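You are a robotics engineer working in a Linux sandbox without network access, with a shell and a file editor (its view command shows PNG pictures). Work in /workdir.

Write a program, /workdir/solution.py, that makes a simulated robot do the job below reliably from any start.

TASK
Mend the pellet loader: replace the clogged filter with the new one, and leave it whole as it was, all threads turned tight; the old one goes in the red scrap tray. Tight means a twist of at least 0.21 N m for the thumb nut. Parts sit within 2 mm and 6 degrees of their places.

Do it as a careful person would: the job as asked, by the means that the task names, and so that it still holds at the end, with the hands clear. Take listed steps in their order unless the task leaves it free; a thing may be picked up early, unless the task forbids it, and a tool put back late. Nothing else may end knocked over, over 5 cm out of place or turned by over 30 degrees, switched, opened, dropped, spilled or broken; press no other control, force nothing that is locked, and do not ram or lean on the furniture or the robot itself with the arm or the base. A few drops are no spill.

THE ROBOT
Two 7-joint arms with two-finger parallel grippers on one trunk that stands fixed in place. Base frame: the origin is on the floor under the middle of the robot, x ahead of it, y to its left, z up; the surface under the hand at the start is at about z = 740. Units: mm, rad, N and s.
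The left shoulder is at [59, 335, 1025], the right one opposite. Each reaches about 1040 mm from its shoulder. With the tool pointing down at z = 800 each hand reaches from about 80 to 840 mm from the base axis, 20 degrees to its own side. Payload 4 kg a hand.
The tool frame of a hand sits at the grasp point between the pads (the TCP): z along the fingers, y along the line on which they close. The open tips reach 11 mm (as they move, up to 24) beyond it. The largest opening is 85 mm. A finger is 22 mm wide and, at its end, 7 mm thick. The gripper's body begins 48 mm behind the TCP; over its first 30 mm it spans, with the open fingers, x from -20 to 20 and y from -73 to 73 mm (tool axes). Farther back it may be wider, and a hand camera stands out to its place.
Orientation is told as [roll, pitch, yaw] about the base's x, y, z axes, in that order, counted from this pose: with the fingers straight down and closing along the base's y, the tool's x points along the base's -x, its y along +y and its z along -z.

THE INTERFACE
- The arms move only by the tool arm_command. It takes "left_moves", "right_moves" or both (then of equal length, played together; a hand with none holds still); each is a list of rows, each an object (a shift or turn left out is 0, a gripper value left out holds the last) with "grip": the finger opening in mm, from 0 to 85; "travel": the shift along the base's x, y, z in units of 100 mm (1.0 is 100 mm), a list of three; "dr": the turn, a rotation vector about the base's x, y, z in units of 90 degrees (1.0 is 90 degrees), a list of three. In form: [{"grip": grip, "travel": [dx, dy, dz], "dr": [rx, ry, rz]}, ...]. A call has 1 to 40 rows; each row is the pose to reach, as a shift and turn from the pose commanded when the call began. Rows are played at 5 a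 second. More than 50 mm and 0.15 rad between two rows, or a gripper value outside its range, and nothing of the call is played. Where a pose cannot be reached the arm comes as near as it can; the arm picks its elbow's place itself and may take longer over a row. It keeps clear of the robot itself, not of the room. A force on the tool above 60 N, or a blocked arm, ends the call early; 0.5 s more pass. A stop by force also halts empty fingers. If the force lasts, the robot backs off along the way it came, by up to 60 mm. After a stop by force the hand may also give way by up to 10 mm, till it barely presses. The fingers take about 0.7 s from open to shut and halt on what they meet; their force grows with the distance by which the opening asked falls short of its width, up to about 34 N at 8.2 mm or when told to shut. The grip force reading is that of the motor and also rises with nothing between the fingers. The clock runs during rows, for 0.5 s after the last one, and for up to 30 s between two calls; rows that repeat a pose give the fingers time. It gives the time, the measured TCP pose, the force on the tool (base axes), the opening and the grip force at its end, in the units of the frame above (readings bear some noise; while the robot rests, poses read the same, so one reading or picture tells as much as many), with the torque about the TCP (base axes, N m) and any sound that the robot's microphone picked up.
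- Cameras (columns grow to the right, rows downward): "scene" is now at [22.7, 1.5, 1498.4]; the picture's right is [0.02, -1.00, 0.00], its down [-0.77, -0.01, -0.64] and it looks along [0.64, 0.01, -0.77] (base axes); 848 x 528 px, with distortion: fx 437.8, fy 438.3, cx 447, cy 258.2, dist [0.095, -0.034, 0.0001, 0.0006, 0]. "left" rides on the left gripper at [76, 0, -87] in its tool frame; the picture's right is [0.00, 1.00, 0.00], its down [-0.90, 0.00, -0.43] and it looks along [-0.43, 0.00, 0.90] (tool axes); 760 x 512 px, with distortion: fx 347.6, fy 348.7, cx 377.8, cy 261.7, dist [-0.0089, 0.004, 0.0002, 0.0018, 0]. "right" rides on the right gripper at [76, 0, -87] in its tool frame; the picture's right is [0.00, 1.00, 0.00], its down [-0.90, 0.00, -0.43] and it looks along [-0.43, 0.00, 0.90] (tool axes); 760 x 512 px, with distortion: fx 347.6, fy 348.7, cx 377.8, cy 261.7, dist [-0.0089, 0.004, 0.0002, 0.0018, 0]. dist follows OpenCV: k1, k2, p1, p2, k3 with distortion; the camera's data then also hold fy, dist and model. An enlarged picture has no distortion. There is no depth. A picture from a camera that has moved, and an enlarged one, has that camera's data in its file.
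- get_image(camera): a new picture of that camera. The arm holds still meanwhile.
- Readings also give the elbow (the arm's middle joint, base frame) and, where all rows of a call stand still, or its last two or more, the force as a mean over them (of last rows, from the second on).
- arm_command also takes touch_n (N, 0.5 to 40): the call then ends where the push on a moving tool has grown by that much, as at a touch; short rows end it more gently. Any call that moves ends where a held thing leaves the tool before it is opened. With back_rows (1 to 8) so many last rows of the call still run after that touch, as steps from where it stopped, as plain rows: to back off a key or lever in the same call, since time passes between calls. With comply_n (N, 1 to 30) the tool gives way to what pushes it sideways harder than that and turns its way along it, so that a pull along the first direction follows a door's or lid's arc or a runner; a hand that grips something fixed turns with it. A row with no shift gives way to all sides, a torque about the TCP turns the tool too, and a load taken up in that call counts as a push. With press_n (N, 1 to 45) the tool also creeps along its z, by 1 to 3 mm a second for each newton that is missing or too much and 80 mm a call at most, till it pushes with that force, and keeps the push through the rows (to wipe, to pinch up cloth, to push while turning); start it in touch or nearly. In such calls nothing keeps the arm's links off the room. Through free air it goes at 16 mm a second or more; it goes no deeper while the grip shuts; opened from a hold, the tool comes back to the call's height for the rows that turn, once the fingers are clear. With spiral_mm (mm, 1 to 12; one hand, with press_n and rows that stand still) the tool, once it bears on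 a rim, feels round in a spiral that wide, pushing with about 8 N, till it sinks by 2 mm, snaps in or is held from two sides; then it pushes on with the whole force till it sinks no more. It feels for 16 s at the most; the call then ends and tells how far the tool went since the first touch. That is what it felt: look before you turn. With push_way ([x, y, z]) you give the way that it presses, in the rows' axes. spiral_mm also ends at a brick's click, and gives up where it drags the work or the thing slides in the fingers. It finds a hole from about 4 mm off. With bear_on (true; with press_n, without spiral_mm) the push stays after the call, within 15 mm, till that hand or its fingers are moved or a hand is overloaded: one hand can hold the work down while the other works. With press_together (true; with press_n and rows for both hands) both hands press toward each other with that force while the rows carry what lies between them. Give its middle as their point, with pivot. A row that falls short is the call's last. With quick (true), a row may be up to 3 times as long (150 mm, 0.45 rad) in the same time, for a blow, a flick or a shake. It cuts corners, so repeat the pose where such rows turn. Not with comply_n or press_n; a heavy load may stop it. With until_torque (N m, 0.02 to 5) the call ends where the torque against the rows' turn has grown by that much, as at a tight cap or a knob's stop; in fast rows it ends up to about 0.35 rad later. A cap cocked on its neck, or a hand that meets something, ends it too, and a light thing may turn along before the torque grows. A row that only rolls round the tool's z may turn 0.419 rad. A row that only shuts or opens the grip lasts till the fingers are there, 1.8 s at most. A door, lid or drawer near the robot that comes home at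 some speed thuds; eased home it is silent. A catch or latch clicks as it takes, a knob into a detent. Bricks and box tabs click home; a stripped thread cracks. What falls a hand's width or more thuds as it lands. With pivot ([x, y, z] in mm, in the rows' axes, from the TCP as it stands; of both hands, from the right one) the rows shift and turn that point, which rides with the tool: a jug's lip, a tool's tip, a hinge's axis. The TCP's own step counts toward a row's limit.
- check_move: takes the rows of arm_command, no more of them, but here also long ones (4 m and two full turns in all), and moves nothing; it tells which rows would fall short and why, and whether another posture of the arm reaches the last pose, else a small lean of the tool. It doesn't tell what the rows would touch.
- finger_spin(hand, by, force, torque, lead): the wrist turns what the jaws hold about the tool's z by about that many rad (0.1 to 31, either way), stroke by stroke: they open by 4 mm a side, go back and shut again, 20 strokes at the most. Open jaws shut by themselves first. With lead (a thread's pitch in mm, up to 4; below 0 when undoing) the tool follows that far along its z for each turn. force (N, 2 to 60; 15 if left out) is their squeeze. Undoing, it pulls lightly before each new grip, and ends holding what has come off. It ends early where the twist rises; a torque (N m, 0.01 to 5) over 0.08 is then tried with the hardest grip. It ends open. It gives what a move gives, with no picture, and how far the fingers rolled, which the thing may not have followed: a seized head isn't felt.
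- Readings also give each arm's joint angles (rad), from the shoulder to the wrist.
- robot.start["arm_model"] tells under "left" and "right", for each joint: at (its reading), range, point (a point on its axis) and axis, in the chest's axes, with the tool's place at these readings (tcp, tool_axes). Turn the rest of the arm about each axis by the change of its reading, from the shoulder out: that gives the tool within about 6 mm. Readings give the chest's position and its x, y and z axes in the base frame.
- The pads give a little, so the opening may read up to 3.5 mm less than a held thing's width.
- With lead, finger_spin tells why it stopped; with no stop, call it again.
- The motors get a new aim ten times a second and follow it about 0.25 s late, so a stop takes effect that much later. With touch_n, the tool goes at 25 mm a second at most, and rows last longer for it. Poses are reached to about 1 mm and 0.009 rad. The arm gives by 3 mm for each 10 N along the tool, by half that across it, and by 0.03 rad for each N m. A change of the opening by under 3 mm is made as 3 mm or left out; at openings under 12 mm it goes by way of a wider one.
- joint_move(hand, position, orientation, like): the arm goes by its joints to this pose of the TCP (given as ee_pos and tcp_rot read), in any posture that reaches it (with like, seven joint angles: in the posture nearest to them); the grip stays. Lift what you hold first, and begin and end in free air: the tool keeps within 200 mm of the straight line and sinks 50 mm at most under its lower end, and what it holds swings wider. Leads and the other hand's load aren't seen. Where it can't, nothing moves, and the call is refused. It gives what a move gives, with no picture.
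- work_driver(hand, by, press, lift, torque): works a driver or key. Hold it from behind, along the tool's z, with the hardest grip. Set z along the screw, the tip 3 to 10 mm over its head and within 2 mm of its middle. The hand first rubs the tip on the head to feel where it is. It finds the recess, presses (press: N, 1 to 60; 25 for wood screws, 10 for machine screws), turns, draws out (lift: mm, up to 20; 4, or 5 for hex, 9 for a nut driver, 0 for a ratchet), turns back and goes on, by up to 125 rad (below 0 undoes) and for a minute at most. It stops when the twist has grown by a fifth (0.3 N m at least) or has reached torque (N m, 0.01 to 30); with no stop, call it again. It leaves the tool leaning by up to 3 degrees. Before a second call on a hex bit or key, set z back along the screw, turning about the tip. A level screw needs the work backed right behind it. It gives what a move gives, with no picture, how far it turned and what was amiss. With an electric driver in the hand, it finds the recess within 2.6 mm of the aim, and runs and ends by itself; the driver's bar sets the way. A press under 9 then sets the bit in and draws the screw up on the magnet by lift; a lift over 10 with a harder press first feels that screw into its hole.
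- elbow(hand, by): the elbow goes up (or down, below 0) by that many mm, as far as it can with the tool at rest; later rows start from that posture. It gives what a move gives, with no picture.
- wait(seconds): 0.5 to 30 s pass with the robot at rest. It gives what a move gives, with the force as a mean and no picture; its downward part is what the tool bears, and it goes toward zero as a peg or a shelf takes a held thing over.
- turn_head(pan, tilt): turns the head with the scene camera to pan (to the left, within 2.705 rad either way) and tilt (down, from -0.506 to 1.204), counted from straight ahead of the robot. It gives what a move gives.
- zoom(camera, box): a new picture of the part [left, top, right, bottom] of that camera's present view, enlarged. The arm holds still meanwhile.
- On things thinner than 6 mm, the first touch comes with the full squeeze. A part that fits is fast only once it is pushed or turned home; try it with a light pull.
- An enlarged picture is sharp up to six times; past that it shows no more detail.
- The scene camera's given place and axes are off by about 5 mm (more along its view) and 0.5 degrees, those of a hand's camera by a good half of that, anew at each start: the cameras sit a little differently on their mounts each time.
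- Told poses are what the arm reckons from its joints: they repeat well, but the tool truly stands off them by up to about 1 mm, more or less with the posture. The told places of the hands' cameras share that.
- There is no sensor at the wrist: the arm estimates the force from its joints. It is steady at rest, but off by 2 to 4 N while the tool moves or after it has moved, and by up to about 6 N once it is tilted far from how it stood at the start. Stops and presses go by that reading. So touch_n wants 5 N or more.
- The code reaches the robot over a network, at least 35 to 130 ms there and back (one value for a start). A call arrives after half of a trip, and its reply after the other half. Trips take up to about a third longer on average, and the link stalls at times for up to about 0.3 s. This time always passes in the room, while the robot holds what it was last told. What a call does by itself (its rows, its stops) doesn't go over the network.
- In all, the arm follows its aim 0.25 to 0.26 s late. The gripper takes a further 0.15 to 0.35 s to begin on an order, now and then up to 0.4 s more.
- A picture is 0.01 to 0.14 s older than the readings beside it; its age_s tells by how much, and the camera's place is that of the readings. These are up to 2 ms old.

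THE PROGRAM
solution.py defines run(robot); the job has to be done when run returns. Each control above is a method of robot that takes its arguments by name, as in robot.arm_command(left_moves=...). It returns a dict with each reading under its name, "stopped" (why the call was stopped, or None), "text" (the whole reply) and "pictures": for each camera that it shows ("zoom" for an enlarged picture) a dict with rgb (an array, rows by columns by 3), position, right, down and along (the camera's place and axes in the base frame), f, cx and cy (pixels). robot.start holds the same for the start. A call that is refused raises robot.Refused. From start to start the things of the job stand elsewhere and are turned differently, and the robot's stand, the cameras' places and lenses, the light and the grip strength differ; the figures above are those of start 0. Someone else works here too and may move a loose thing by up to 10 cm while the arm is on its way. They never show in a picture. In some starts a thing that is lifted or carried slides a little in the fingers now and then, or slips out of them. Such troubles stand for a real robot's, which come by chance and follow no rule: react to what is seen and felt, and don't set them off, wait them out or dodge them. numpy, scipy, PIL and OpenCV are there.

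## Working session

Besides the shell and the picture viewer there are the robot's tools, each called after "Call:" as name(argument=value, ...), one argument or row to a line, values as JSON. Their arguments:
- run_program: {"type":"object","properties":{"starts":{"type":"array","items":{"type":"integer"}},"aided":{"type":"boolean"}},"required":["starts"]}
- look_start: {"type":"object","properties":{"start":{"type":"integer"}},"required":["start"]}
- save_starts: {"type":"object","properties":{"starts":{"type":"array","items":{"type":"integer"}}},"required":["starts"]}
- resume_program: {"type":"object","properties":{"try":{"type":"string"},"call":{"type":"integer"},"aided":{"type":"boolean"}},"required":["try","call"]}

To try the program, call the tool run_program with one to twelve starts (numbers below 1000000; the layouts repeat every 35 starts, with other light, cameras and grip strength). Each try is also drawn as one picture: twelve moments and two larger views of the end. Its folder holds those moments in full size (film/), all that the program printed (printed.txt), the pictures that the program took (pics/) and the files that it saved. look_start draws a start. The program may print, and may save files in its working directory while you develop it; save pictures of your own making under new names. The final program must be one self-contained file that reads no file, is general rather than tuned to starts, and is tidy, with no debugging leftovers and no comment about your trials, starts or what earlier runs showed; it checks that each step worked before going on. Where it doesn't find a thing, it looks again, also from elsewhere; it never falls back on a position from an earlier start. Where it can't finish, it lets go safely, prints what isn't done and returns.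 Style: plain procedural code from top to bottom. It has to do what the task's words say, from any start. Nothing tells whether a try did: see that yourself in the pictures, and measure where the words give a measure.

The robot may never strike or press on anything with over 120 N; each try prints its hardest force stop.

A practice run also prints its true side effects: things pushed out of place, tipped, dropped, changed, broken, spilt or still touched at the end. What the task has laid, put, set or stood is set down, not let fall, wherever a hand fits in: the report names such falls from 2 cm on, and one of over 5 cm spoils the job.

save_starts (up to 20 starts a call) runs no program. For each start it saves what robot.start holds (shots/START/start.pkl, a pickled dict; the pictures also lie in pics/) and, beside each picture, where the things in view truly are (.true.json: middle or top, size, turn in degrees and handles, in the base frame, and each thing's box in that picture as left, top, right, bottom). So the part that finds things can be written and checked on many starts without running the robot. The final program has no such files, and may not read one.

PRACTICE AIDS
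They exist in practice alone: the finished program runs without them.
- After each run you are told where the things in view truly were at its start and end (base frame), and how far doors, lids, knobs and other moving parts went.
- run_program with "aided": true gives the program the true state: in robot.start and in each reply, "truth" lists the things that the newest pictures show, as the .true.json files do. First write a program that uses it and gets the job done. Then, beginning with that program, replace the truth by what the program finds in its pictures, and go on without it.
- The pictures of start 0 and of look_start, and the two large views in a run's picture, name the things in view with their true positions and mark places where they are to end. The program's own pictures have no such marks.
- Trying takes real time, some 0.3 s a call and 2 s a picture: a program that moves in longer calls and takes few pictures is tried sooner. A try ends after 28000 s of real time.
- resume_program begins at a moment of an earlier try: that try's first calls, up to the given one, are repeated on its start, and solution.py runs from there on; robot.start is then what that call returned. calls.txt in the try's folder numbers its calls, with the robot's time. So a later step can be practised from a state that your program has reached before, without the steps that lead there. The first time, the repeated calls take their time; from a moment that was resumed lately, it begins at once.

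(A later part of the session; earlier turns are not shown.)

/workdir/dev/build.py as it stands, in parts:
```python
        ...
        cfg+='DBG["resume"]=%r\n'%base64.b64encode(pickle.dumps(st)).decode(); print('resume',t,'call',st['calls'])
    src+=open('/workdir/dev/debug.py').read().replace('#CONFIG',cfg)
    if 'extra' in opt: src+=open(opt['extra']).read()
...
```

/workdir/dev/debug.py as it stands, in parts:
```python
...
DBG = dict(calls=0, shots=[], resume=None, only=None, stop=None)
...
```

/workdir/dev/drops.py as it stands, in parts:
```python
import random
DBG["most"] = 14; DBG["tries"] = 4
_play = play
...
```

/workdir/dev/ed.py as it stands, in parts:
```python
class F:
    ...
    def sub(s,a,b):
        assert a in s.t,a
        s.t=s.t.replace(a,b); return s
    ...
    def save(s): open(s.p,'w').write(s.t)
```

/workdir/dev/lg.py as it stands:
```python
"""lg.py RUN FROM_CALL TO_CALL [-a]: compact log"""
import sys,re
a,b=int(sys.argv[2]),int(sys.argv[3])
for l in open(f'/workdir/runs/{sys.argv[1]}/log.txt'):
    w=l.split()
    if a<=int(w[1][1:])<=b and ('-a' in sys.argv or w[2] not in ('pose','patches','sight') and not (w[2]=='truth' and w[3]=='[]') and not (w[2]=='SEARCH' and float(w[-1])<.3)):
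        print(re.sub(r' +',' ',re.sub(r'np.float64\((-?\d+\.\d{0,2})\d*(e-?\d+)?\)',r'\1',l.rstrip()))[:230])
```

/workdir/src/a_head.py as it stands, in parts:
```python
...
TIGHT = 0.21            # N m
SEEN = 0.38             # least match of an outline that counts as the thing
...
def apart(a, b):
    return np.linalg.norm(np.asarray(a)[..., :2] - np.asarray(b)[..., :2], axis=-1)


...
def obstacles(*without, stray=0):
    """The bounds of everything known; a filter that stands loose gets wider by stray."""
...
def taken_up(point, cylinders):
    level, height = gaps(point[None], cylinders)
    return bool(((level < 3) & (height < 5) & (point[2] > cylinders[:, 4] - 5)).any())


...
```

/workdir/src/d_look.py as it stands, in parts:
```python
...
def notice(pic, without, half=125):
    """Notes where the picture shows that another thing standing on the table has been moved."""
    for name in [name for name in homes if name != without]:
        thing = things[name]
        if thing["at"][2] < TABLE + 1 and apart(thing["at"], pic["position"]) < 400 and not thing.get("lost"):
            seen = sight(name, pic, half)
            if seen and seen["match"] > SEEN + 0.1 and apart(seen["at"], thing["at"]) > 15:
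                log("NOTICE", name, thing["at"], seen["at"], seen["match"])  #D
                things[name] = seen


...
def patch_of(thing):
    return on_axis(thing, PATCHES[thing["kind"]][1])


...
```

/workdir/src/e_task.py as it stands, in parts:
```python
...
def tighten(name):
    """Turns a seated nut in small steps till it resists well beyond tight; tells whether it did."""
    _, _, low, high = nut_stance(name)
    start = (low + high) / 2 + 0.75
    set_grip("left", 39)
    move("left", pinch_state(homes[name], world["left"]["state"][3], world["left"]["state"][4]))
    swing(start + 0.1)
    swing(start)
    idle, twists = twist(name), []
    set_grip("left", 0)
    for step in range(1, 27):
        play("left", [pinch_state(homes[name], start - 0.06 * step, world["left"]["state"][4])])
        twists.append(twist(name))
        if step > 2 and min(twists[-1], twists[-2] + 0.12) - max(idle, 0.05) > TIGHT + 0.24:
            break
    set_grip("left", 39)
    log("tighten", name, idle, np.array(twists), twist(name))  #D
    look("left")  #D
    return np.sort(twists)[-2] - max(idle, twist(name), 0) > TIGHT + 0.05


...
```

```bash
cd /workdir; cp -r src src_030; python3 dev/summ.py 030 | cut -c1-230
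```

```text
== 030_start140
  32.4 #16 calibrated [ -3.01  -3.13  -0.75   0.     0.     0.   660.54 149.47  -0.  ] [ -2.56  -2.66  -0.73   0.    -0.    -0.   660.58 149.49  -0.  ] 0.414
 186.6 #107 NOTICE new filter [499.98  48.4  740.  ] [483.94  51.3  740.  ] 0.541
 369.1 #213 SEARCH cover [416.65 151.65 768.  ] [411.93 151.7  754.5 ] 0.000 0.796
   tight 0.44/0.38 n4 13° | 0.54/0.46 n20 17° | 0.44/0.29 n4 3°
== 030_start141
  33.2 #16 calibrated [ -2.33   0.58  -3.94   0.     0.     0.   709.   150.84   0.  ] [ -2.35   0.02  -3.92  -0.     0.     0.   709.04 150.9    0.  ] 0.417
   tight 0.58/0.44 n12 29° | 0.47/0.44 n11 24° | 0.52/0.49 n17 21°
== 030_start142
  33.8 #16 calibrated [  3.34   0.32  -1.32   0.     0.     0.   660.16  -0.87  -0.  ] [  2.12   0.55  -1.35   0.     0.01   0.   660.23  -0.84  -0.  ] 0.427
 411.1 #232 SEARCH lid [677.47 288.94 792.  ] [676.02 286.8  771.5 ] 0.000 0.619
   tight 0.46/0.33 n5 5° | 0.42/0.42 n26 16° | 0.57/0.39 n3 9°
== 030_start143
  33.9 #16 calibrated [ -0.14   0.87  -5.35   0.     0.     0.   660.14  98.88  -0.01] [ -0.42   0.5   -5.37  -0.     0.     0.   660.15  98.88  -0.  ] 0.398
 194.7 #107 NOTICE new filter [ 613.59 -107.67  740.  ] [ 598.77 -101.82  740.  ] 0.840
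 394.3 #219 seen lid [410.08  99.11 740.  ] 0.000 0.486
 399.2 #221 between lid [0.05 0.32 0.  ] [-0.36  0.39 -0.4  -0.01 -0.  ] -0.510 0.495
   tight 0.69/0.55 n19 19° | 0.44/0.37 n7 15° | 0.51/0.34 n6 4°
== 030_start144
  33.4 #16 calibrated [  1.2    1.52  -0.13   0.     0.     0.   659.27   1.14   0.  ] [  0.     1.31  -0.16  -0.     0.01   0.   659.22   1.11  -0.  ] 0.391
 374.4 #221 seen lid [378.4  -59.15 740.  ] 0.012 0.481
   tight 0.59/0.54 n8 23° | 0.51/0.44 n7 16° | 0.50/0.43 n26 20°
== 030_start145
  32.5 #16 calibrated [ -2.95   1.42   2.88   0.     0.     0.   710.29 151.38   0.  ] [ -3.04   1.07   2.96  -0.     0.     0.   710.22 151.38   0.  ] 0.415
 341.2 #190 NOTICE nut 1 [570.19 211.07 740.  ] [569.33  89.9  740.  ] 0.494
 354.4 #198 TEXT ['stopped in row 1 (left hand): the held thing left the tool; the commanded pose is now the measured one'] [712.   149.4  834.2   -0.27   0.  ] [ 0.8 -0.2 -2.2] 1.3
 354.4 #198 STEP install ('new filter',) 1
 366.0 #209 SEARCH new filter [712.3 150.2 800. ] [710.72 151.12 790.66] 0.000 0.826
 366.0 #209 NOTICE nut 1 [569.33  89.9  740.  ] [569.37 210.72 740.  ] 0.643
 438.7 #241 seen lid [420.14 151.   740.  ] -0.007 0.485
   tight 0.38/0.37 n11 20° | 0.55/0.48 n10 15° | 0.54/0.53 n14 19°
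== 030_start146
  32.2 #16 calibrated [ -0.88   0.57  -1.43   0.     0.     0.   659.46 198.43  -0.  ] [ -0.84   0.41  -1.39  -0.    -0.    -0.   659.5  198.51  -0.  ] 0.395
      truth [('housing lid', [422.0, 198.0, 802.0], 769.0, -91.0, 1)] 
 267.9 #149 hold lid [-1.13 -0.88 -6.52] [-0.    0.01 -0.01] [(0.11), (0.56)] [407.89 197.4  770.28]
      truth [('clogged filter', [703.0, -133.0, 817.0], 780.0, -117.0, 2), ('scrap tray', [700.0, -130.0, 757.0], 740.0, -90.0, 0)] 
 320.6 #178 hold old filter [-0.04 -0.93 -3.94] [ 0.   -0.02 -0.  ] [(0.46), (0.69)] [ 703.42 -134.18  781.89]
 379.6 #220 seen lid [409.06 197.93 740.  ] -0.012 0.479
 540.1 #318 TEXT ['stopped in row 7 (left hand): the held thing left the tool; the commanded pose is now the measured one'] [571.2  106.7  844.6    0.22   0.  ] [-0.2  0.1 -1. ] 0.0
 540.1 #318 STEP fasten ('nut 3',) 1
 551.0 #329 SEARCH nut 3 [562.25 103.69 752.  ] [562.31 101.91 749.  ] 0.000 0.685
   tight 0.49/0.31 n4 10° | 0.44/0.44 n5 13° | 0.49/0.44 n9 8°
== 030_start147
  33.4 #16 calibrated [ -1.38   0.71  -6.28   0.     0.     0.   659.62  -0.96  -0.  ] [ -0.93   0.3   -6.34  -0.    -0.    -0.   659.67  -0.98  -0.  ] 0.376
 378.9 #223 installed lid [-0.53 -0.26 -0.24] [ 0. -0.] 0.486
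   tight 0.58/0.42 n10 15° | 0.50/0.42 n7 16° | 0.55/0.47 n9 14°
== 030_start148
  33.6 #16 calibrated [ -0.25   0.39   2.13   0.     0.     0.   660.45 100.15  -0.  ] [ -1.18   0.12   2.13  -0.     0.     0.   660.44 100.16  -0.  ] 0.420
 293.9 #155 TEXT ['stopped in row 5 (left hand): the held thing left the tool; the commanded pose is now the measured one'] [443.5   58.23 776.9   -0.36   0.01] [0.6 0.3 2.7] 0.0
 293.9 #155 STEP remove ('cover',) 1
 304.8 #166 SEARCH cover [449.25  72.91 760.  ] [451.41  72.61 754.5 ] 0.000 0.772
   tight 0.48/0.41 n10 19° | 0.58/0.48 n26 16° | 0.64/0.46 n26 17°
== 030_start149
  34.5 #16 calibrated [  0.71   0.39   0.41   0.     0.     0.   711.72 150.93   0.  ] [  0.17   0.17   0.4   -0.     0.     0.   711.73 150.93   0.  ] 0.422
 283.3 #148 TEXT ['stopped in row 24 (left hand): the held thing left the tool; the commanded pose is now the measured one'] [522.13  70.98 789.1   -0.51   0.  ] [-1.6  0.3 -0.5] 0.0
 283.3 #148 STEP remove ('nut 3',) 1
 294.7 #159 SEARCH nut 3 [525.53  71.02 752.  ] [525.39  70.44 749.  ] 0.000 0.755
 462.8 #254 seen lid [471.39 321.29 740.  ] -0.050 0.458
   tight 0.54/0.44 n8 18° | 0.54/0.54 n21 21° | 0.58/0.48 n5 16°
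== 030_start150
  33.1 #16 calibrated [  0.62  -1.42  -5.13   0.     0.     0.   709.72 150.36   0.01] [ -0.03  -2.27  -5.39  -0.     0.     0.   709.76 150.37   0.01] 0.393
   tight 0.59/0.43 n7 16° | 0.52/0.46 n10 15° | 0.50/0.43 n3 10°
== 030_start151
  31.8 #16 calibrated [ -3.17  -2.07  -3.5    0.     0.     0.   659.41 101.15  -0.  ] [ -2.97  -1.28  -3.34   0.    -0.    -0.   659.48 101.15   0.  ] 0.415
   tight 0.52/0.47 n12 17° | 0.51/0.47 n10 20° | 0.48/0.46 n26 15°
{'calibrated ': '0.38-0.41', 'seen nut': '0.55-0.71', 'rise nut': '0.55-0.64', 'hold nut': '0.53-0.72', 'seen lid': '0.46-0.54', 'between lid': '0.49-0.56', 'hold lid': '0.55-0.57', 'seen cover': '0.72-0.77', 'between cover': '0.7
```

```bash
cd /workdir; grep -h " tighten " runs/030*/log.txt | cut -d' ' -f4- | cut -c1-200; python3 dev/lg.py 030_start140 205 216 -a | cut -c1-200; python3 dev/lg.py 030_start142 218 233 -a | grep -v pose| cut -c1-200;  python3 dev/lg.py 030_start145 188 191 -a | cut -c1-200
```

```text
tighten nut 1 0.058 [0.32 0.25 0.61 0.55] 0.172
tighten nut 2 0.210 [0.47 0.49 0.4  0.28 0.17 0.5  0.5  0.48 0.67 0.46 0.64 0.5  0.41 0.41 0.37 0.26 0.17 0.44 0.63 0.75] 0.140
tighten nut 3 0.010 [0.17 0.27 0.46 0.61] 0.169
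tighten nut 1 0.033 [ 0.16  0.06  0.03 -0.08  0.22  0.16  0.26  0.35  0.27  0.38  0.47  0.61] 0.001
tighten nut 2 0.110 [0.26 0.27 0.33 0.13 0.35 0.35 0.5  0.45 0.32 0.58 0.61] 0.139
tighten nut 3 0.170 [0.21 0.29 0.56 0.33 0.63 0.46 0.55 0.45 0.51 0.34 0.53 0.37 0.21 0.25 0.45 0.69 0.66] 0.050
tighten nut 1 0.227 [0.47 0.51 0.29 0.57 0.7 ] 0.240
tighten nut 2 0.169 [0.25 0.32 0.12 0.59 0.43 0.5  0.47 0.55 0.59 0.55 0.59 0.51 0.4  0.39 0.27 0.22 0.56 0.54 0.51 0.41 0.5  0.45 0.32 0.34 0.46 0.57] -0.020
tighten nut 3 0.010 [0.38 0.58 0.76] 0.191
tighten nut 1 0.150 [0.45 0.14 0.07 0.28 0.32 0.53 0.38 0.61 0.47 0.7  0.58 0.46 0.38 0.24 0.31 0.17 0.41 0.62 0.84] 0.061
tighten nut 2 -0.101 [0.17 0.17 0.28 0.48 0.33 0.62 0.55] 0.181
tighten nut 3 0.149 [0.26 0.36 0.11 0.32 0.49 0.66] 0.040
tighten nut 1 -0.003 [0.26 0.24 0.32 0.26 0.42 0.32 0.54 0.59] -0.144
tighten nut 2 -0.080 [0.22 0.12 0.2  0.23 0.33 0.44 0.51] -0.060
tighten nut 3 -0.110 [ 0.09 -0.01  0.15  0.21  0.24  0.29  0.36  0.34  0.4   0.43  0.31  0.29  0.23  0.13 -0.04  0.15  0.34  0.5   0.35  0.33  0.31  0.33  0.21  0.05  0.12  0.29] -0.021
tighten nut 1 -0.041 [0.28 0.38 0.22 0.09 0.11 0.32 0.35 0.34 0.38 0.51 0.52] 0.142
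tighten nut 2 -0.030 [0.11 0.2  0.33 0.22 0.22 0.26 0.31 0.37 0.48 0.55] -0.110
tighten nut 3 -0.070 [0.31 0.31 0.45 0.33 0.54 0.47 0.35 0.35 0.11 0.12 0.03 0.2  0.51 0.53] -0.030
tighten nut 1 0.030 [0.4  0.35 0.41 0.59] 0.100
tighten nut 2 0.109 [0.28 0.38 0.39 0.56 0.56] 0.119
tighten nut 3 -0.040 [0.23 0.16 0.23 0.18 0.18 0.36 0.41 0.48 0.53] 0.040
tighten nut 1 -0.013 [0.32 0.43 0.47 0.44 0.36 0.27 0.29 0.26 0.47 0.63] 0.049
tighten nut 2 -0.021 [0.18 0.23 0.28 0.39 0.32 0.45 0.53] 0.030
tighten nut 3 -0.061 [0.3  0.22 0.15 0.11 0.44 0.45 0.39 0.47 0.55] -0.080
tighten nut 1 0.093 [0.22 0.29 0.14 0.36 0.45 0.43 0.48 0.44 0.5  0.57] 0.065
tighten nut 2 -0.061 [ 0.28  0.24  0.47  0.48  0.38  0.21  0.12  0.18  0.34  0.35  0.33  0.39  0.48  0.2   0.37  0.23  0.16  0.16 -0.09  0.36  0.58  0.42  0.22  0.2   0.19  0.11] -0.042
tighten nut 3 -0.102 [ 0.11  0.19  0.42  0.02  0.05  0.19  0.35  0.16  0.38  0.43  0.41  0.33  0.21  0.28  0.24  0.24  0.22  0.36  0.46  0.36  0.64  0.43  0.35  0.34  0.27 -0.08] -0.071
tighten nut 1 -0.153 [0.2  0.14 0.08 0.26 0.29 0.35 0.44 0.54] -0.123
tighten nut 2 -0.041 [0.19 0.23 0.42 0.32 0.35 0.07 0.29 0.39 0.39 0.44 0.34 0.33 0.37 0.54 0.34 0.31 0.1  0.07 0.28 0.54 0.54] -0.160
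tighten nut 3 -0.150 [0.22 0.43 0.48 0.48 0.58] -0.101
tighten nut 1 0.099 [0.19 0.36 0.37 0.47 0.39 0.59 0.75] 0.163
tighten nut 2 0.040 [0.15 0.27 0.42 0.28 0.28 0.06 0.38 0.42 0.5  0.56] 0.031
tighten nut 3 0.039 [0.4  0.47 0.54] 0.041
tighten nut 1 -0.178 [0.09 0.19 0.14 0.27 0.13 0.06 0.04 0.09 0.25 0.41 0.47 0.52] -0.218
tighten nut 2 -0.140 [0.   0.19 0.25 0.22 0.19 0.36 0.3  0.43 0.47 0.51] -0.051
tighten nut 3 -0.209 [-0.04  0.11  0.22  0.19  0.3   0.45  0.48  0.46  0.3   0.19  0.07  0.11  0.16  0.08  0.25  0.46  0.31  0.26  0.42  0.29  0.11  0.03  0.03  0.31  0.32  0.4 ] -0.199
 363.5 #207 truth [] hand [443.64 194.96 949.8 -0.35 0.01]
 365.4 #209 truth [] hand [499.76 275.79 949.91 -0.12 0.27]
 367.2 #211 truth [] hand [493.7 177.68 949.46 -0.34 0.39]
 369.1 #213 truth [] hand [436.95 97.53 949.52 -0.55 0.27]
 369.1 #213 patches [[416.65, 151.65, 768.0, 0.23]]
 369.1 #213 pose [412.24 151.56 755.17] 0.029 740.275 0.766 0.796 True
 369.1 #213 pose [412.52 151.55 746.79] 3.106 731.907 0.737 0.795 False
 369.1 #213 pose [411.7 151.96 751.92] 2.588 733.802 0.659 0.686 False
 369.1 #213 pose [410.96 151.22 747.38] 2.433 729.216 0.681 0.778 False
 369.1 #213 pose [412.2 151.63 755.07] 0.030 740.156 0.739 0.796 True
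 369.1 #213 pose [412.25 151.59 755.11] 0.030 740.199 0.735 0.796 True
 369.1 #213 pose [412.25 151.62 755.15] 0.030 740.238 0.738 0.796 True
 369.1 #213 pose [412.28 151.58 755.16] 0.027 740.276 0.740 0.796 True
 369.1 #213 pose [412.23 151.61 755.06] 0.027 740.189 0.761 0.796 True
 369.1 #213 pose [412.57 151.54 746.89] 3.110 732.049 0.743 0.795 False
 369.1 #213 pose [416.11 152.03 753.46] 0.681 730.774 0.703 0.777 False
 369.1 #213 pose [415.53 151.27 752.45] 0.682 729.745 0.701 0.776 False
 369.1 #213 SEARCH cover [416.65 151.65 768. ] [411.93 151.7 754.5 ] 0.000 0.796
 369.1 #213 sight lid [611.32 398.42 740. ] -5.135 0.445
 369.1 #213 sight nut 1 [715.05 275.08 740. ] -6.000 0.000
 369.1 #213 sight nut 2 [531.29 258.77 740. ] 0.686 0.660
 369.1 #213 sight nut 3 [567.64 -18.76 740. ] -6.000 0.000
 369.1 #213 sight lid [610.92 398.33 740. ] -2.531 0.577
 369.1 #213 sight nut 1 [724.6 287.92 740. ] 6.040 0.143
 369.1 #213 sight nut 1 [724.3 289.24 740. ] 0.281 0.171
 369.1 #213 sight nut 1 [592.26 373.99 740. ] -5.973 0.119
 369.1 #213 sight nut 2 [530.52 259.14 740. ] 4.727 0.738
 369.1 #213 sight nut 3 [579.88 -11.36 740. ] 3.040 0.627
 369.1 #213 sight lid [611.03 399.19 740. ] 0.913 0.477
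 369.1 #213 sight nut 1 [731.02 288.67 740. ] -0.710 0.717
 369.1 #213 sight nut 2 [530.65 259.46 740. ] 1.779 0.674
 369.1 #213 sight nut 3 [580.1 -11. 740. ] 0.132 0.686
 369.1 #213 sight lid [612.36 399.99 740. ] 1.714 0.311
 369.1 #213 sight lid [575.66 324.28 740. ] -6.785 0.081
 369.1 #213 sight lid [688.37 249.46 740. ] -2.743 0.096
 369.1 #213 sight lid [517.25 224.31 740. ] -6.201 0.071
 369.1 #213 sight lid [663.84 209.78 740. ] 7.621 0.079
 369.1 #213 sight nut 1 [731.32 287.89 740. ] -6.855 0.589
 369.1 #213 sight nut 2 [531.27 259.12 740. ] -0.114 0.646
 369.1 #213 sight nut 3 [580.73 -11.03 740. ] -4.130 0.674
 387.6 #215 truth [('filter cover', [412.0, 152.0, 755.0], 740.0, -91.0, 0)] hand [412.34 151.29 808.6 -0.77 -0. ]
 387.6 #215 sight lid [598.69 393.3 740. ] 0.175 0.018
 387.6 #215 sight nut 1 [709.75 270.44 740. ] -6.000 0.000
 387.6 #215 sight nut 2 [531.72 259. 740. ] 0.976 0.580
 387.6 #215 sight nut 3 [565. -18.09 740. ] -6.000 0.000
 387.6 #215 sight cover [412.75 151.36 740. ] -0.598 0.796
 387.6 #215 seen cover [412.75 151.36 740. ] 0.016 0.796
 396.8 #221 truth [('new filter', [660.0, 1.0, 790.0], 754.0, 47.0, 0), ('filter cover', [660.0, 1.0, 833.0], 818.0, -88.0, 0)] hand [660.61 -0.45 889.6 -0.95 -0. ]
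 396.8 #221 installed cover [-0.68 0.97 0.59] [ 0.01 -0. ] 0.850
 396.8 #221 STEP install ('lid',) 0
 400.2 #223 truth [] hand [590.48 259.02 836.99 0.01 0.1 ]
 400.2 #223 sight nut 1 [710.91 149.14 740. ] -1.000 0.555
 400.2 #223 sight nut 2 [530.75 108.33 740. ] -0.237 0.616
 400.2 #223 sight nut 3 [513.05 -62.48 740. ] -6.000 0.000
 400.2 #223 sight lid [598.08 259.85 740. ] 5.407 0.032
 405.2 #226 truth [] hand [484.75 273.22 950.23 -0.14 0.17]
 407.2 #228 truth [] hand [534.17 354.89 950.41 0.05 0.4 ]
 409.1 #230 truth [] hand [590.58 258.84 949.69 -0.13 0.4 ]
 411.1 #232 truth [] hand [511.16 181.91 950.52 -0.32 0.4 ]
 411.1 #232 patches [[677.47, 288.94, 792.0, 0.62], [710.47, 150.94, 752.0, 0.53], [530.47, 111.94, 752.0, 0.38], [530.47, -5.06, 808.0, 0.3], [638.47, 66.94, 752.0, 0.3]]
 411.1 #232 SEARCH lid [677.47 288.94 792. ] [676.02 286.8 771.5 ] 0.000 0.619
 411.1 #232 sight nut 1 [695.7 140.52 740. ] -6.000 0.000
 411.1 #232 sight nut 2 [531.48 108.9 740. ] 3.013 0.646
 411.1 #232 sight nut 3 [520.07 -59.13 740. ] 5.594 0.229
 411.1 #232 sight nut 3 [521.07 -59.35 740. ] 5.714 0.188
 411.1 #232 sight nut 1 [710.71 149.66 740. ] 0.665 0.676
 411.1 #232 sight nut 2 [530.68 108.71 740. ] 2.064 0.670
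 411.1 #232 sight nut 1 [710.8 149.84 740. ] 0.475 0.654
 411.1 #232 sight nut 2 [530.87 108.88 740. ] 0.832 0.632
 411.1 #232 sight nut 3 [520.09 -61.35 740. ] 2.526 0.642
 411.1 #232 sight nut 1 [710.66 150.03 740. ] -2.921 0.687
 411.1 #232 sight nut 2 [530.43 109.1 740. ] -4.161 0.656
 411.1 #232 sight nut 3 [520.29 -60.81 740. ] 3.248 0.661
 341.2 #190 truth [('new filter', [681.0, 316.0, 776.0], 740.0, -44.0, 0)] hand [682.18 306.32 842.1 -0.04 -0.01]
 341.2 #190 sight lid [423.11 159.04 740. ] -6.120 0.012
 341.2 #190 sight cover [482.25 280.62 740. ] -6.090 0.712
 341.2 #190 sight nut 1 [564.29 226.85 740. ] -6.140 0.150
 341.2 #190 sight nut 1 [497.77 292.65 740. ] 4.996 0.107
 341.2 #190 sight nut 1 [569.33 89.9 740. ] 2.473 0.494
 341.2 #190 NOTICE nut 1 [570.19 211.07 740. ] [569.33 89.9 740. ] 0.494
 341.2 #190 sight nut 2 [569.25 290.68 740. ] 0.920 0.709
 341.2 #190 sight nut 3 [569.03 89.67 740. ] 2.486 0.511
 341.2 #190 sight new filter [680.82 317.89 740. ] 0.482 0.822
 341.2 #190 seen new filter [680.82 317.89 740. ] -0.026 0.822
```

```bash
cd /workdir; python3 - <<'E'
import sys; sys.path.insert(0,'/workdir/dev')
from ed import F
f=F('src/e_task.py')
f.sub('''if step > 2 and min(twists[-1], twists[-2] + 0.12) - max(idle, 0.05) > TIGHT + 0.24:''','''if step > 2 and np.mean(twists[-3:]) - max(idle, 0.05) > 2 * TIGHT:''')
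f.save()
f=F('src/d_look.py')
f.sub('''            if seen and seen["match"] > SEEN + 0.1 and apart(seen["at"], thing["at"]) > 15:
''','''            elsewhere = seen and seen["match"] > SEEN + 0.1 and apart(seen["at"], thing["at"]) > 15
            if elsewhere and not taken_up(patch_of(seen), obstacles(name)):
''')
f.save()
f=F('dev/drops.py')
f.sub('DBG["most"] = 14; DBG["tries"] = 4','DBG["most"] = 12; DBG["tries"] = 4; DBG["again"] = 1; DBG["hazard"] = 1 / 40')
f.save()
E
python3 dev/build.py extra=dev/drops.py
```

```text
1728 lines
```

Call:
run_program(
  starts=[152,153,154,155,156,157,158,159,160,161,162,163],
  aided=true,
)

```text
start 152: the program ran to its end; ended at 705 s after 395 calls; force stops 0; side effects: none; picture: runs/031_start152/film.png
truly, at the start (base frame, mm): new filter middle [582.0, 196.0, 776.0], turned 74.0 degrees; housing lid middle [723.0, 150.0, 851.0], turned -90.0 degrees; thumb nut middle [790.0, 150.0, 834.0], turned -90.0 degrees; thumb nut middle [670.0, 219.0, 834.0], turned -90.0 degrees; thumb nut middle [670.0, 81.0, 834.0], turned -90.0 degrees; red scrap tray top [750.0, -180.0, 744.0], turned -90.0 degrees
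truly, at the end (base frame, mm): housing lid middle [723.0, 150.0, 851.0], turned -90.0 degrees; thumb nut middle [790.0, 150.0, 834.0], turned -134.0 degrees; thumb nut middle [680.0, 230.0, 755.0], turned 153.0 degrees; thumb nut middle [581.0, 39.0, 749.0], turned 166.0 degrees; clogged filter middle [749.0, -181.0, 780.0], turned -129.0 degrees; red scrap tray top [750.0, -180.0, 744.0], turned -90.0 degrees
remove nut 3: dropped
fasten nut 2: dropped
fasten nut 2: there is no way to get the fingers to the nut 2
fasten nut 2: there is no way to get the fingers to the nut 2
fasten nut 2: there is no way to get the fingers to the nut 2
fasten nut 2: there is no way to get the fingers to the nut 2
fasten nut 2: debug abort
Not done (giving up): fasten nut 2, fasten nut 3, check_scrap old filter

start 153: the program ran to its end; ended at 875 s after 489 calls; force stops 0; side effects: none; picture: runs/031_start153/film.png
truly, at the start (base frame, mm): new filter middle [696.0, -62.0, 776.0], turned -112.0 degrees; housing lid middle [673.0, 100.0, 851.0], turned -90.0 degrees; thumb nut middle [740.0, 100.0, 834.0], turned -90.0 degrees; thumb nut middle [620.0, 170.0, 834.0], turned -90.0 degrees; thumb nut middle [620.0, 31.0, 834.0], turned -90.0 degrees; red scrap tray top [700.0, -230.0, 744.0], turned -90.0 degrees
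truly, at the end (base frame, mm): housing lid middle [673.0, 101.0, 851.0], turned -90.0 degrees; thumb nut middle [740.0, 100.0, 834.0], turned -107.0 degrees; thumb nut middle [620.0, 170.0, 834.0], turned 142.0 degrees; thumb nut middle [620.0, 31.0, 834.0], turned -169.0 degrees; clogged filter middle [697.0, -229.0, 780.0], turned -116.0 degrees; red scrap tray top [700.0, -230.0, 744.0], turned -90.0 degrees
remove nut 2: dropped
remove lid: dropped
install cover: dropped
The new filter is in, the loader is closed and tight, and the clogged filter is in the tray.

start 154: the program ran to its end; ended at 899 s after 481 calls; force stops 0; side effects: none; picture: runs/031_start154/film.png
truly, at the start (base frame, mm): new filter middle [714.0, -60.0, 776.0], turned 164.0 degrees; housing lid middle [673.0, 100.0, 851.0], turned -90.0 degrees; thumb nut middle [740.0, 100.0, 834.0], turned -90.0 degrees; thumb nut middle [620.0, 170.0, 834.0], turned -90.0 degrees; thumb nut middle [620.0, 31.0, 834.0], turned -90.0 degrees; red scrap tray top [700.0, -230.0, 744.0], turned -90.0 degrees; scrap tray middle [700.0, -230.0, 757.0], turned -90.0 degrees
truly, at the end (base frame, mm): housing lid middle [673.0, 100.0, 851.0], turned -90.0 degrees; thumb nut middle [740.0, 100.0, 834.0], turned -141.0 degrees; thumb nut middle [620.0, 170.0, 834.0], turned -66.0 degrees; thumb nut middle [620.0, 31.0, 834.0], turned 44.0 degrees; clogged filter middle [705.0, -229.0, 780.0], turned -35.0 degrees; red scrap tray top [700.0, -230.0, 744.0], turned -90.0 degrees
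remove lid: dropped
remove cover: dropped
scrap old filter: stopped in row 4 (right hand): the held thing left the tool; the commanded pose is now the measured one
scrap old filter: dropped
install lid: the lid slipped out of the fingers
The new filter is in, the loader is closed and tight, and the clogged filter is in the tray.

start 155: the program ran to its end; ended at 712 s after 419 calls; force stops 0; side effects: lf lid is still touched; picture: runs/031_start155/film.png
truly, at the start (base frame, mm): new filter middle [607.0, -86.0, 776.0], turned 168.0 degrees; housing lid middle [673.0, 100.0, 851.0], turned -90.0 degrees; thumb nut middle [740.0, 100.0, 834.0], turned -90.0 degrees; thumb nut middle [620.0, 170.0, 834.0], turned -90.0 degrees; thumb nut middle [620.0, 31.0, 834.0], turned -90.0 degrees; red scrap tray top [700.0, -230.0, 744.0], turned -90.0 degrees; scrap tray middle [700.0, -230.0, 757.0], turned -90.0 degrees
truly, at the end (base frame, mm): housing lid middle [673.0, 100.0, 851.0], turned -90.0 degrees; thumb nut middle [740.0, 100.0, 834.0], turned -124.0 degrees; thumb nut middle [620.0, 170.0, 834.0], turned -167.0 degrees; thumb nut middle [681.0, 0.0, 749.0], turned 33.0 degrees; clogged filter middle [700.0, -230.0, 780.0], turned -117.0 degrees; red scrap tray top [700.0, -230.0, 744.0], turned -90.0 degrees; scrap tray middle [700.0, -230.0, 757.0], turned -90.0 degrees; loader leaflet middle [964.0, 273.0, 873.0], turned -86.0 degrees
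fasten nut 1: dropped
fasten nut 3: dropped
fasten nut 3: stopped in row 5 (left hand): the arm was blocked (hand on something outside); the commanded pose is now the measured one
fasten nut 3: stopped in row 3 (left hand): the arm was blocked (hand on something outside); the commanded pose is now the measured one
fasten nut 3: stopped in row 3 (left hand): the arm was blocked (hand on something outside); the commanded pose is now the measured one
fasten nut 3: stopped in row 4 (left hand): the arm was blocked (hand on something outside); the commanded pose is now the measured one
fasten nut 3: debug abort
Not done (giving up): fasten nut 3, check_scrap old filter
empty_hands: stopped in row 3 (left hand): the arm was blocked (hand on something outside); the commanded pose is now the measured one
empty_hands: stopped in row 3 (left hand): the arm was blocked (hand on something outside); the commanded pose is now the measured one
empty_hands: stopped in row 1 (left hand): the held thing left the tool; the commanded pose is now the measured one
empty_hands: stopped in row 2 (left hand): the arm was blocked (hand on something outside); the commanded pose is now the measured one
empty_hands: stopped in row 2 (left hand): the arm was blocked (hand on something outside); the commanded pose is now the measured one
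empty_hands: stopped in row 2 (left hand): the arm was blocked (hand on something outside); the commanded pose is now the measured one
The hands could not be drawn clear: giving up

start 156: the program ran to its end; ended at 1027 s after 565 calls; force stops 0; side effects: none; picture: runs/031_start156/film.png
truly, at the start (base frame, mm): new filter middle [514.0, 40.0, 776.0], turned 3.0 degrees; housing lid middle [673.0, 0.0, 851.0], turned -90.0 degrees; thumb nut middle [740.0, 0.0, 834.0], turned -90.0 degrees; thumb nut middle [620.0, 70.0, 834.0], turned -90.0 degrees; thumb nut middle [620.0, -69.0, 834.0], turned -90.0 degrees; red scrap tray top [559.0, -279.0, 744.0], turned 24.0 degrees; scrap tray middle [559.0, -279.0, 757.0], turned 24.0 degrees
truly, at the end (base frame, mm): housing lid middle [673.0, 0.0, 851.0], turned -90.0 degrees; thumb nut middle [740.0, 0.0, 834.0], turned -52.0 degrees; thumb nut middle [620.0, 70.0, 834.0], turned 141.0 degrees; thumb nut middle [620.0, -69.0, 834.0], turned 90.0 degrees; clogged filter middle [560.0, -278.0, 780.0], turned -113.0 degrees; red scrap tray top [559.0, -279.0, 744.0], turned 24.0 degrees; scrap tray middle [559.0, -279.0, 757.0], turned 24.0 degrees
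remove lid: dropped
remove cover: dropped
install new filter: dropped
The new filter is in, the loader is closed and tight, and the clogged filter is in the tray.

start 157: the program ran to its end; ended at 939 s after 510 calls; force stops 0; side effects: none; picture: runs/031_start157/film.png
truly, at the start (base frame, mm): new filter middle [576.0, -106.0, 776.0], turned 153.0 degrees; housing lid middle [673.0, 100.0, 851.0], turned -90.0 degrees; thumb nut middle [740.0, 100.0, 834.0], turned -90.0 degrees; thumb nut middle [620.0, 169.0, 834.0], turned -90.0 degrees; thumb nut middle [620.0, 31.0, 834.0], turned -90.0 degrees; red scrap tray top [729.0, -81.0, 744.0], turned 34.0 degrees
truly, at the end (base frame, mm): housing lid middle [674.0, 100.0, 851.0], turned -90.0 degrees; thumb nut middle [740.0, 100.0, 834.0], turned -139.0 degrees; thumb nut middle [620.0, 169.0, 834.0], turned -78.0 degrees; thumb nut middle [620.0, 31.0, 834.0], turned -94.0 degrees; clogged filter middle [723.0, -80.0, 780.0], turned -105.0 degrees; red scrap tray top [729.0, -81.0, 744.0], turned 34.0 degrees
remove cover: dropped
The new filter is in, the loader is closed and tight, and the clogged filter is in the tray.

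start 158: the program ran to its end; ended at 792 s after 470 calls; force stops 0; side effects: none; picture: runs/031_start158/film.png
truly, at the start (base frame, mm): new filter middle [529.0, 30.0, 776.0], turned -172.0 degrees; housing lid middle [673.0, 150.0, 851.0], turned -90.0 degrees; thumb nut middle [740.0, 150.0, 834.0], turned -90.0 degrees; thumb nut middle [620.0, 220.0, 834.0], turned -90.0 degrees; thumb nut middle [620.0, 81.0, 834.0], turned -90.0 degrees; red scrap tray top [700.0, -180.0, 744.0], turned -90.0 degrees
truly, at the end (base frame, mm): housing lid middle [673.0, 151.0, 851.0], turned -90.0 degrees; thumb nut middle [740.0, 150.0, 834.0], turned -64.0 degrees; thumb nut middle [620.0, 220.0, 834.0], turned -123.0 degrees; thumb nut middle [620.0, 81.0, 834.0], turned -20.0 degrees; clogged filter middle [700.0, -180.0, 780.0], turned -107.0 degrees; red scrap tray top [700.0, -180.0, 744.0], turned -90.0 degrees
remove nut 3: dropped
install new filter: dropped
fasten nut 2: dropped
The new filter is in, the loader is closed and tight, and the clogged filter is in the tray.

start 159: the program ran to its end; ended at 928 s after 513 calls; force stops 0; side effects: none; picture: runs/031_start159/film.png
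truly, at the start (base frame, mm): new filter middle [541.0, -29.0, 776.0], turned 180.0 degrees; housing lid middle [673.0, 0.0, 851.0], turned -90.0 degrees; thumb nut middle [740.0, 0.0, 834.0], turned -90.0 degrees; thumb nut middle [620.0, 70.0, 834.0], turned -90.0 degrees; thumb nut middle [620.0, -69.0, 834.0], turned -90.0 degrees; red scrap tray top [638.0, -268.0, 744.0], turned -106.0 degrees; scrap tray middle [638.0, -268.0, 757.0], turned -106.0 degrees
truly, at the end (base frame, mm): housing lid middle [673.0, 1.0, 851.0], turned -90.0 degrees; thumb nut middle [740.0, 0.0, 834.0], turned -58.0 degrees; thumb nut middle [620.0, 70.0, 834.0], turned 109.0 degrees; thumb nut middle [620.0, -69.0, 834.0], turned 118.0 degrees; clogged filter middle [639.0, -267.0, 780.0], turned -108.0 degrees; red scrap tray top [638.0, -268.0, 744.0], turned -106.0 degrees; scrap tray middle [638.0, -268.0, 757.0], turned -106.0 degrees
install new filter: dropped
install cover: dropped
fasten nut 3: dropped
The new filter is in, the loader is closed and tight, and the clogged filter is in the tray.

start 160: the program ran to its end; ended at 1001 s after 583 calls; force stops 0; side effects: none; picture: runs/031_start160/film.png
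truly, at the start (base frame, mm): new filter middle [700.0, -65.0, 776.0], turned 18.0 degrees; housing lid middle [673.0, 100.0, 851.0], turned -90.0 degrees; thumb nut middle [740.0, 100.0, 834.0], turned -90.0 degrees; thumb nut middle [620.0, 170.0, 834.0], turned -90.0 degrees; thumb nut middle [620.0, 31.0, 834.0], turned -90.0 degrees; red scrap tray top [700.0, -230.0, 744.0], turned -90.0 degrees; scrap tray middle [700.0, -230.0, 757.0], turned -90.0 degrees
truly, at the end (base frame, mm): housing lid middle [673.0, 100.0, 851.0], turned -90.0 degrees; thumb nut middle [740.0, 100.0, 834.0], turned -105.0 degrees; thumb nut middle [620.0, 170.0, 834.0], turned -147.0 degrees; thumb nut middle [620.0, 31.0, 834.0], turned -165.0 degrees; clogged filter middle [700.0, -229.0, 780.0], turned -117.0 degrees; red scrap tray top [700.0, -230.0, 744.0], turned -90.0 degrees
remove nut 2: dropped
remove cover: dropped
install new filter: dropped
The new filter is in, the loader is closed and tight, and the clogged filter is in the tray.

start 161: the program ran to its end; ended at 881 s after 492 calls; force stops 0; side effects: none; picture: runs/031_start161/film.png
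truly, at the start (base frame, mm): new filter middle [479.0, 11.0, 776.0], turned -70.0 degrees; housing lid middle [673.0, 200.0, 851.0], turned -90.0 degrees; thumb nut middle [740.0, 200.0, 834.0], turned -90.0 degrees; thumb nut middle [620.0, 269.0, 834.0], turned -90.0 degrees; thumb nut middle [620.0, 131.0, 834.0], turned -90.0 degrees; red scrap tray top [700.0, -130.0, 744.0], turned -90.0 degrees
truly, at the end (base frame, mm): housing lid middle [672.0, 200.0, 851.0], turned -90.0 degrees; thumb nut middle [740.0, 200.0, 834.0], turned -52.0 degrees; thumb nut middle [620.0, 269.0, 834.0], turned 132.0 degrees; thumb nut middle [620.0, 131.0, 834.0], turned -105.0 degrees; clogged filter middle [701.0, -130.0, 780.0], turned 174.0 degrees; red scrap tray top [700.0, -130.0, 744.0], turned -90.0 degrees
remove cover: dropped
scrap old filter: dropped
The new filter is in, the loader is closed and tight, and the clogged filter is in the tray.

start 162: the program ran to its end; ended at 1392 s after 565 calls; force stops 1, the hardest at 64 N; side effects: none; picture: runs/031_start162/film.png
truly, at the start (base frame, mm): new filter middle [817.0, 80.0, 776.0], turned -29.0 degrees; housing lid middle [673.0, 150.0, 851.0], turned -90.0 degrees; thumb nut middle [740.0, 150.0, 834.0], turned -90.0 degrees; thumb nut middle [620.0, 219.0, 834.0], turned -90.0 degrees; thumb nut middle [620.0, 81.0, 834.0], turned -90.0 degrees; red scrap tray top [552.0, -113.0, 744.0], turned -20.0 degrees; scrap tray middle [552.0, -113.0, 757.0], turned -20.0 degrees
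truly, at the end (base frame, mm): new filter middle [661.0, 150.0, 790.0], turned -54.0 degrees; filter cover middle [618.0, 157.0, 781.0], turned -105.0 degrees; housing lid middle [623.0, 399.0, 771.0], turned -90.0 degrees; thumb nut middle [730.0, 290.0, 749.0], turned -65.0 degrees; thumb nut middle [529.0, 259.0, 749.0], turned -87.0 degrees; thumb nut middle [520.0, 80.0, 749.0], turned 165.0 degrees; clogged filter middle [552.0, -113.0, 780.0], turned 2.0 degrees; red scrap tray top [552.0, -113.0, 744.0], turned -20.0 degrees
scrap old filter: dropped
install new filter: dropped
install cover: dropped
install cover: there is no way to get the fingers to the cover
install cover: there is no way to get the fingers to the cover
install cover: stopped in row 9 (left hand): the force on the tool passed its limit at 64 N (the readings are from after the stop); the commanded pose is now the measured one
install cover: there is no way to get the fingers to the cover
install cover: debug abort
Not done (giving up): install cover, install lid, fasten nut 1, fasten nut 2, fasten nut 3, check_scrap old filter

start 163: the program ran to its end; ended at 746 s after 427 calls; force stops 0; side effects: none; picture: runs/031_start163/film.png
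truly, at the start (base frame, mm): new filter middle [608.0, 221.0, 776.0], turned -174.0 degrees; housing lid middle [723.0, 150.0, 851.0], turned -90.0 degrees; thumb nut middle [790.0, 150.0, 834.0], turned -90.0 degrees; thumb nut middle [670.0, 220.0, 834.0], turned -90.0 degrees; thumb nut middle [670.0, 81.0, 834.0], turned -90.0 degrees; red scrap tray top [750.0, -180.0, 744.0], turned -90.0 degrees; scrap tray middle [750.0, -180.0, 757.0], turned -90.0 degrees
truly, at the end (base frame, mm): housing lid middle [723.0, 150.0, 851.0], turned -90.0 degrees; thumb nut middle [790.0, 150.0, 834.0], turned -125.0 degrees; thumb nut middle [670.0, 220.0, 834.0], turned 13.0 degrees; thumb nut middle [670.0, 81.0, 834.0], turned 53.0 degrees; clogged filter middle [751.0, -179.0, 780.0], turned -132.0 degrees; red scrap tray top [750.0, -180.0, 744.0], turned -90.0 degrees
remove nut 2: dropped
fasten nut 3: dropped
fasten nut 3: the nut 3 has shifted in the fingers
The new filter is in, the loader is closed and tight, and the clogged filter is in the tray.
```

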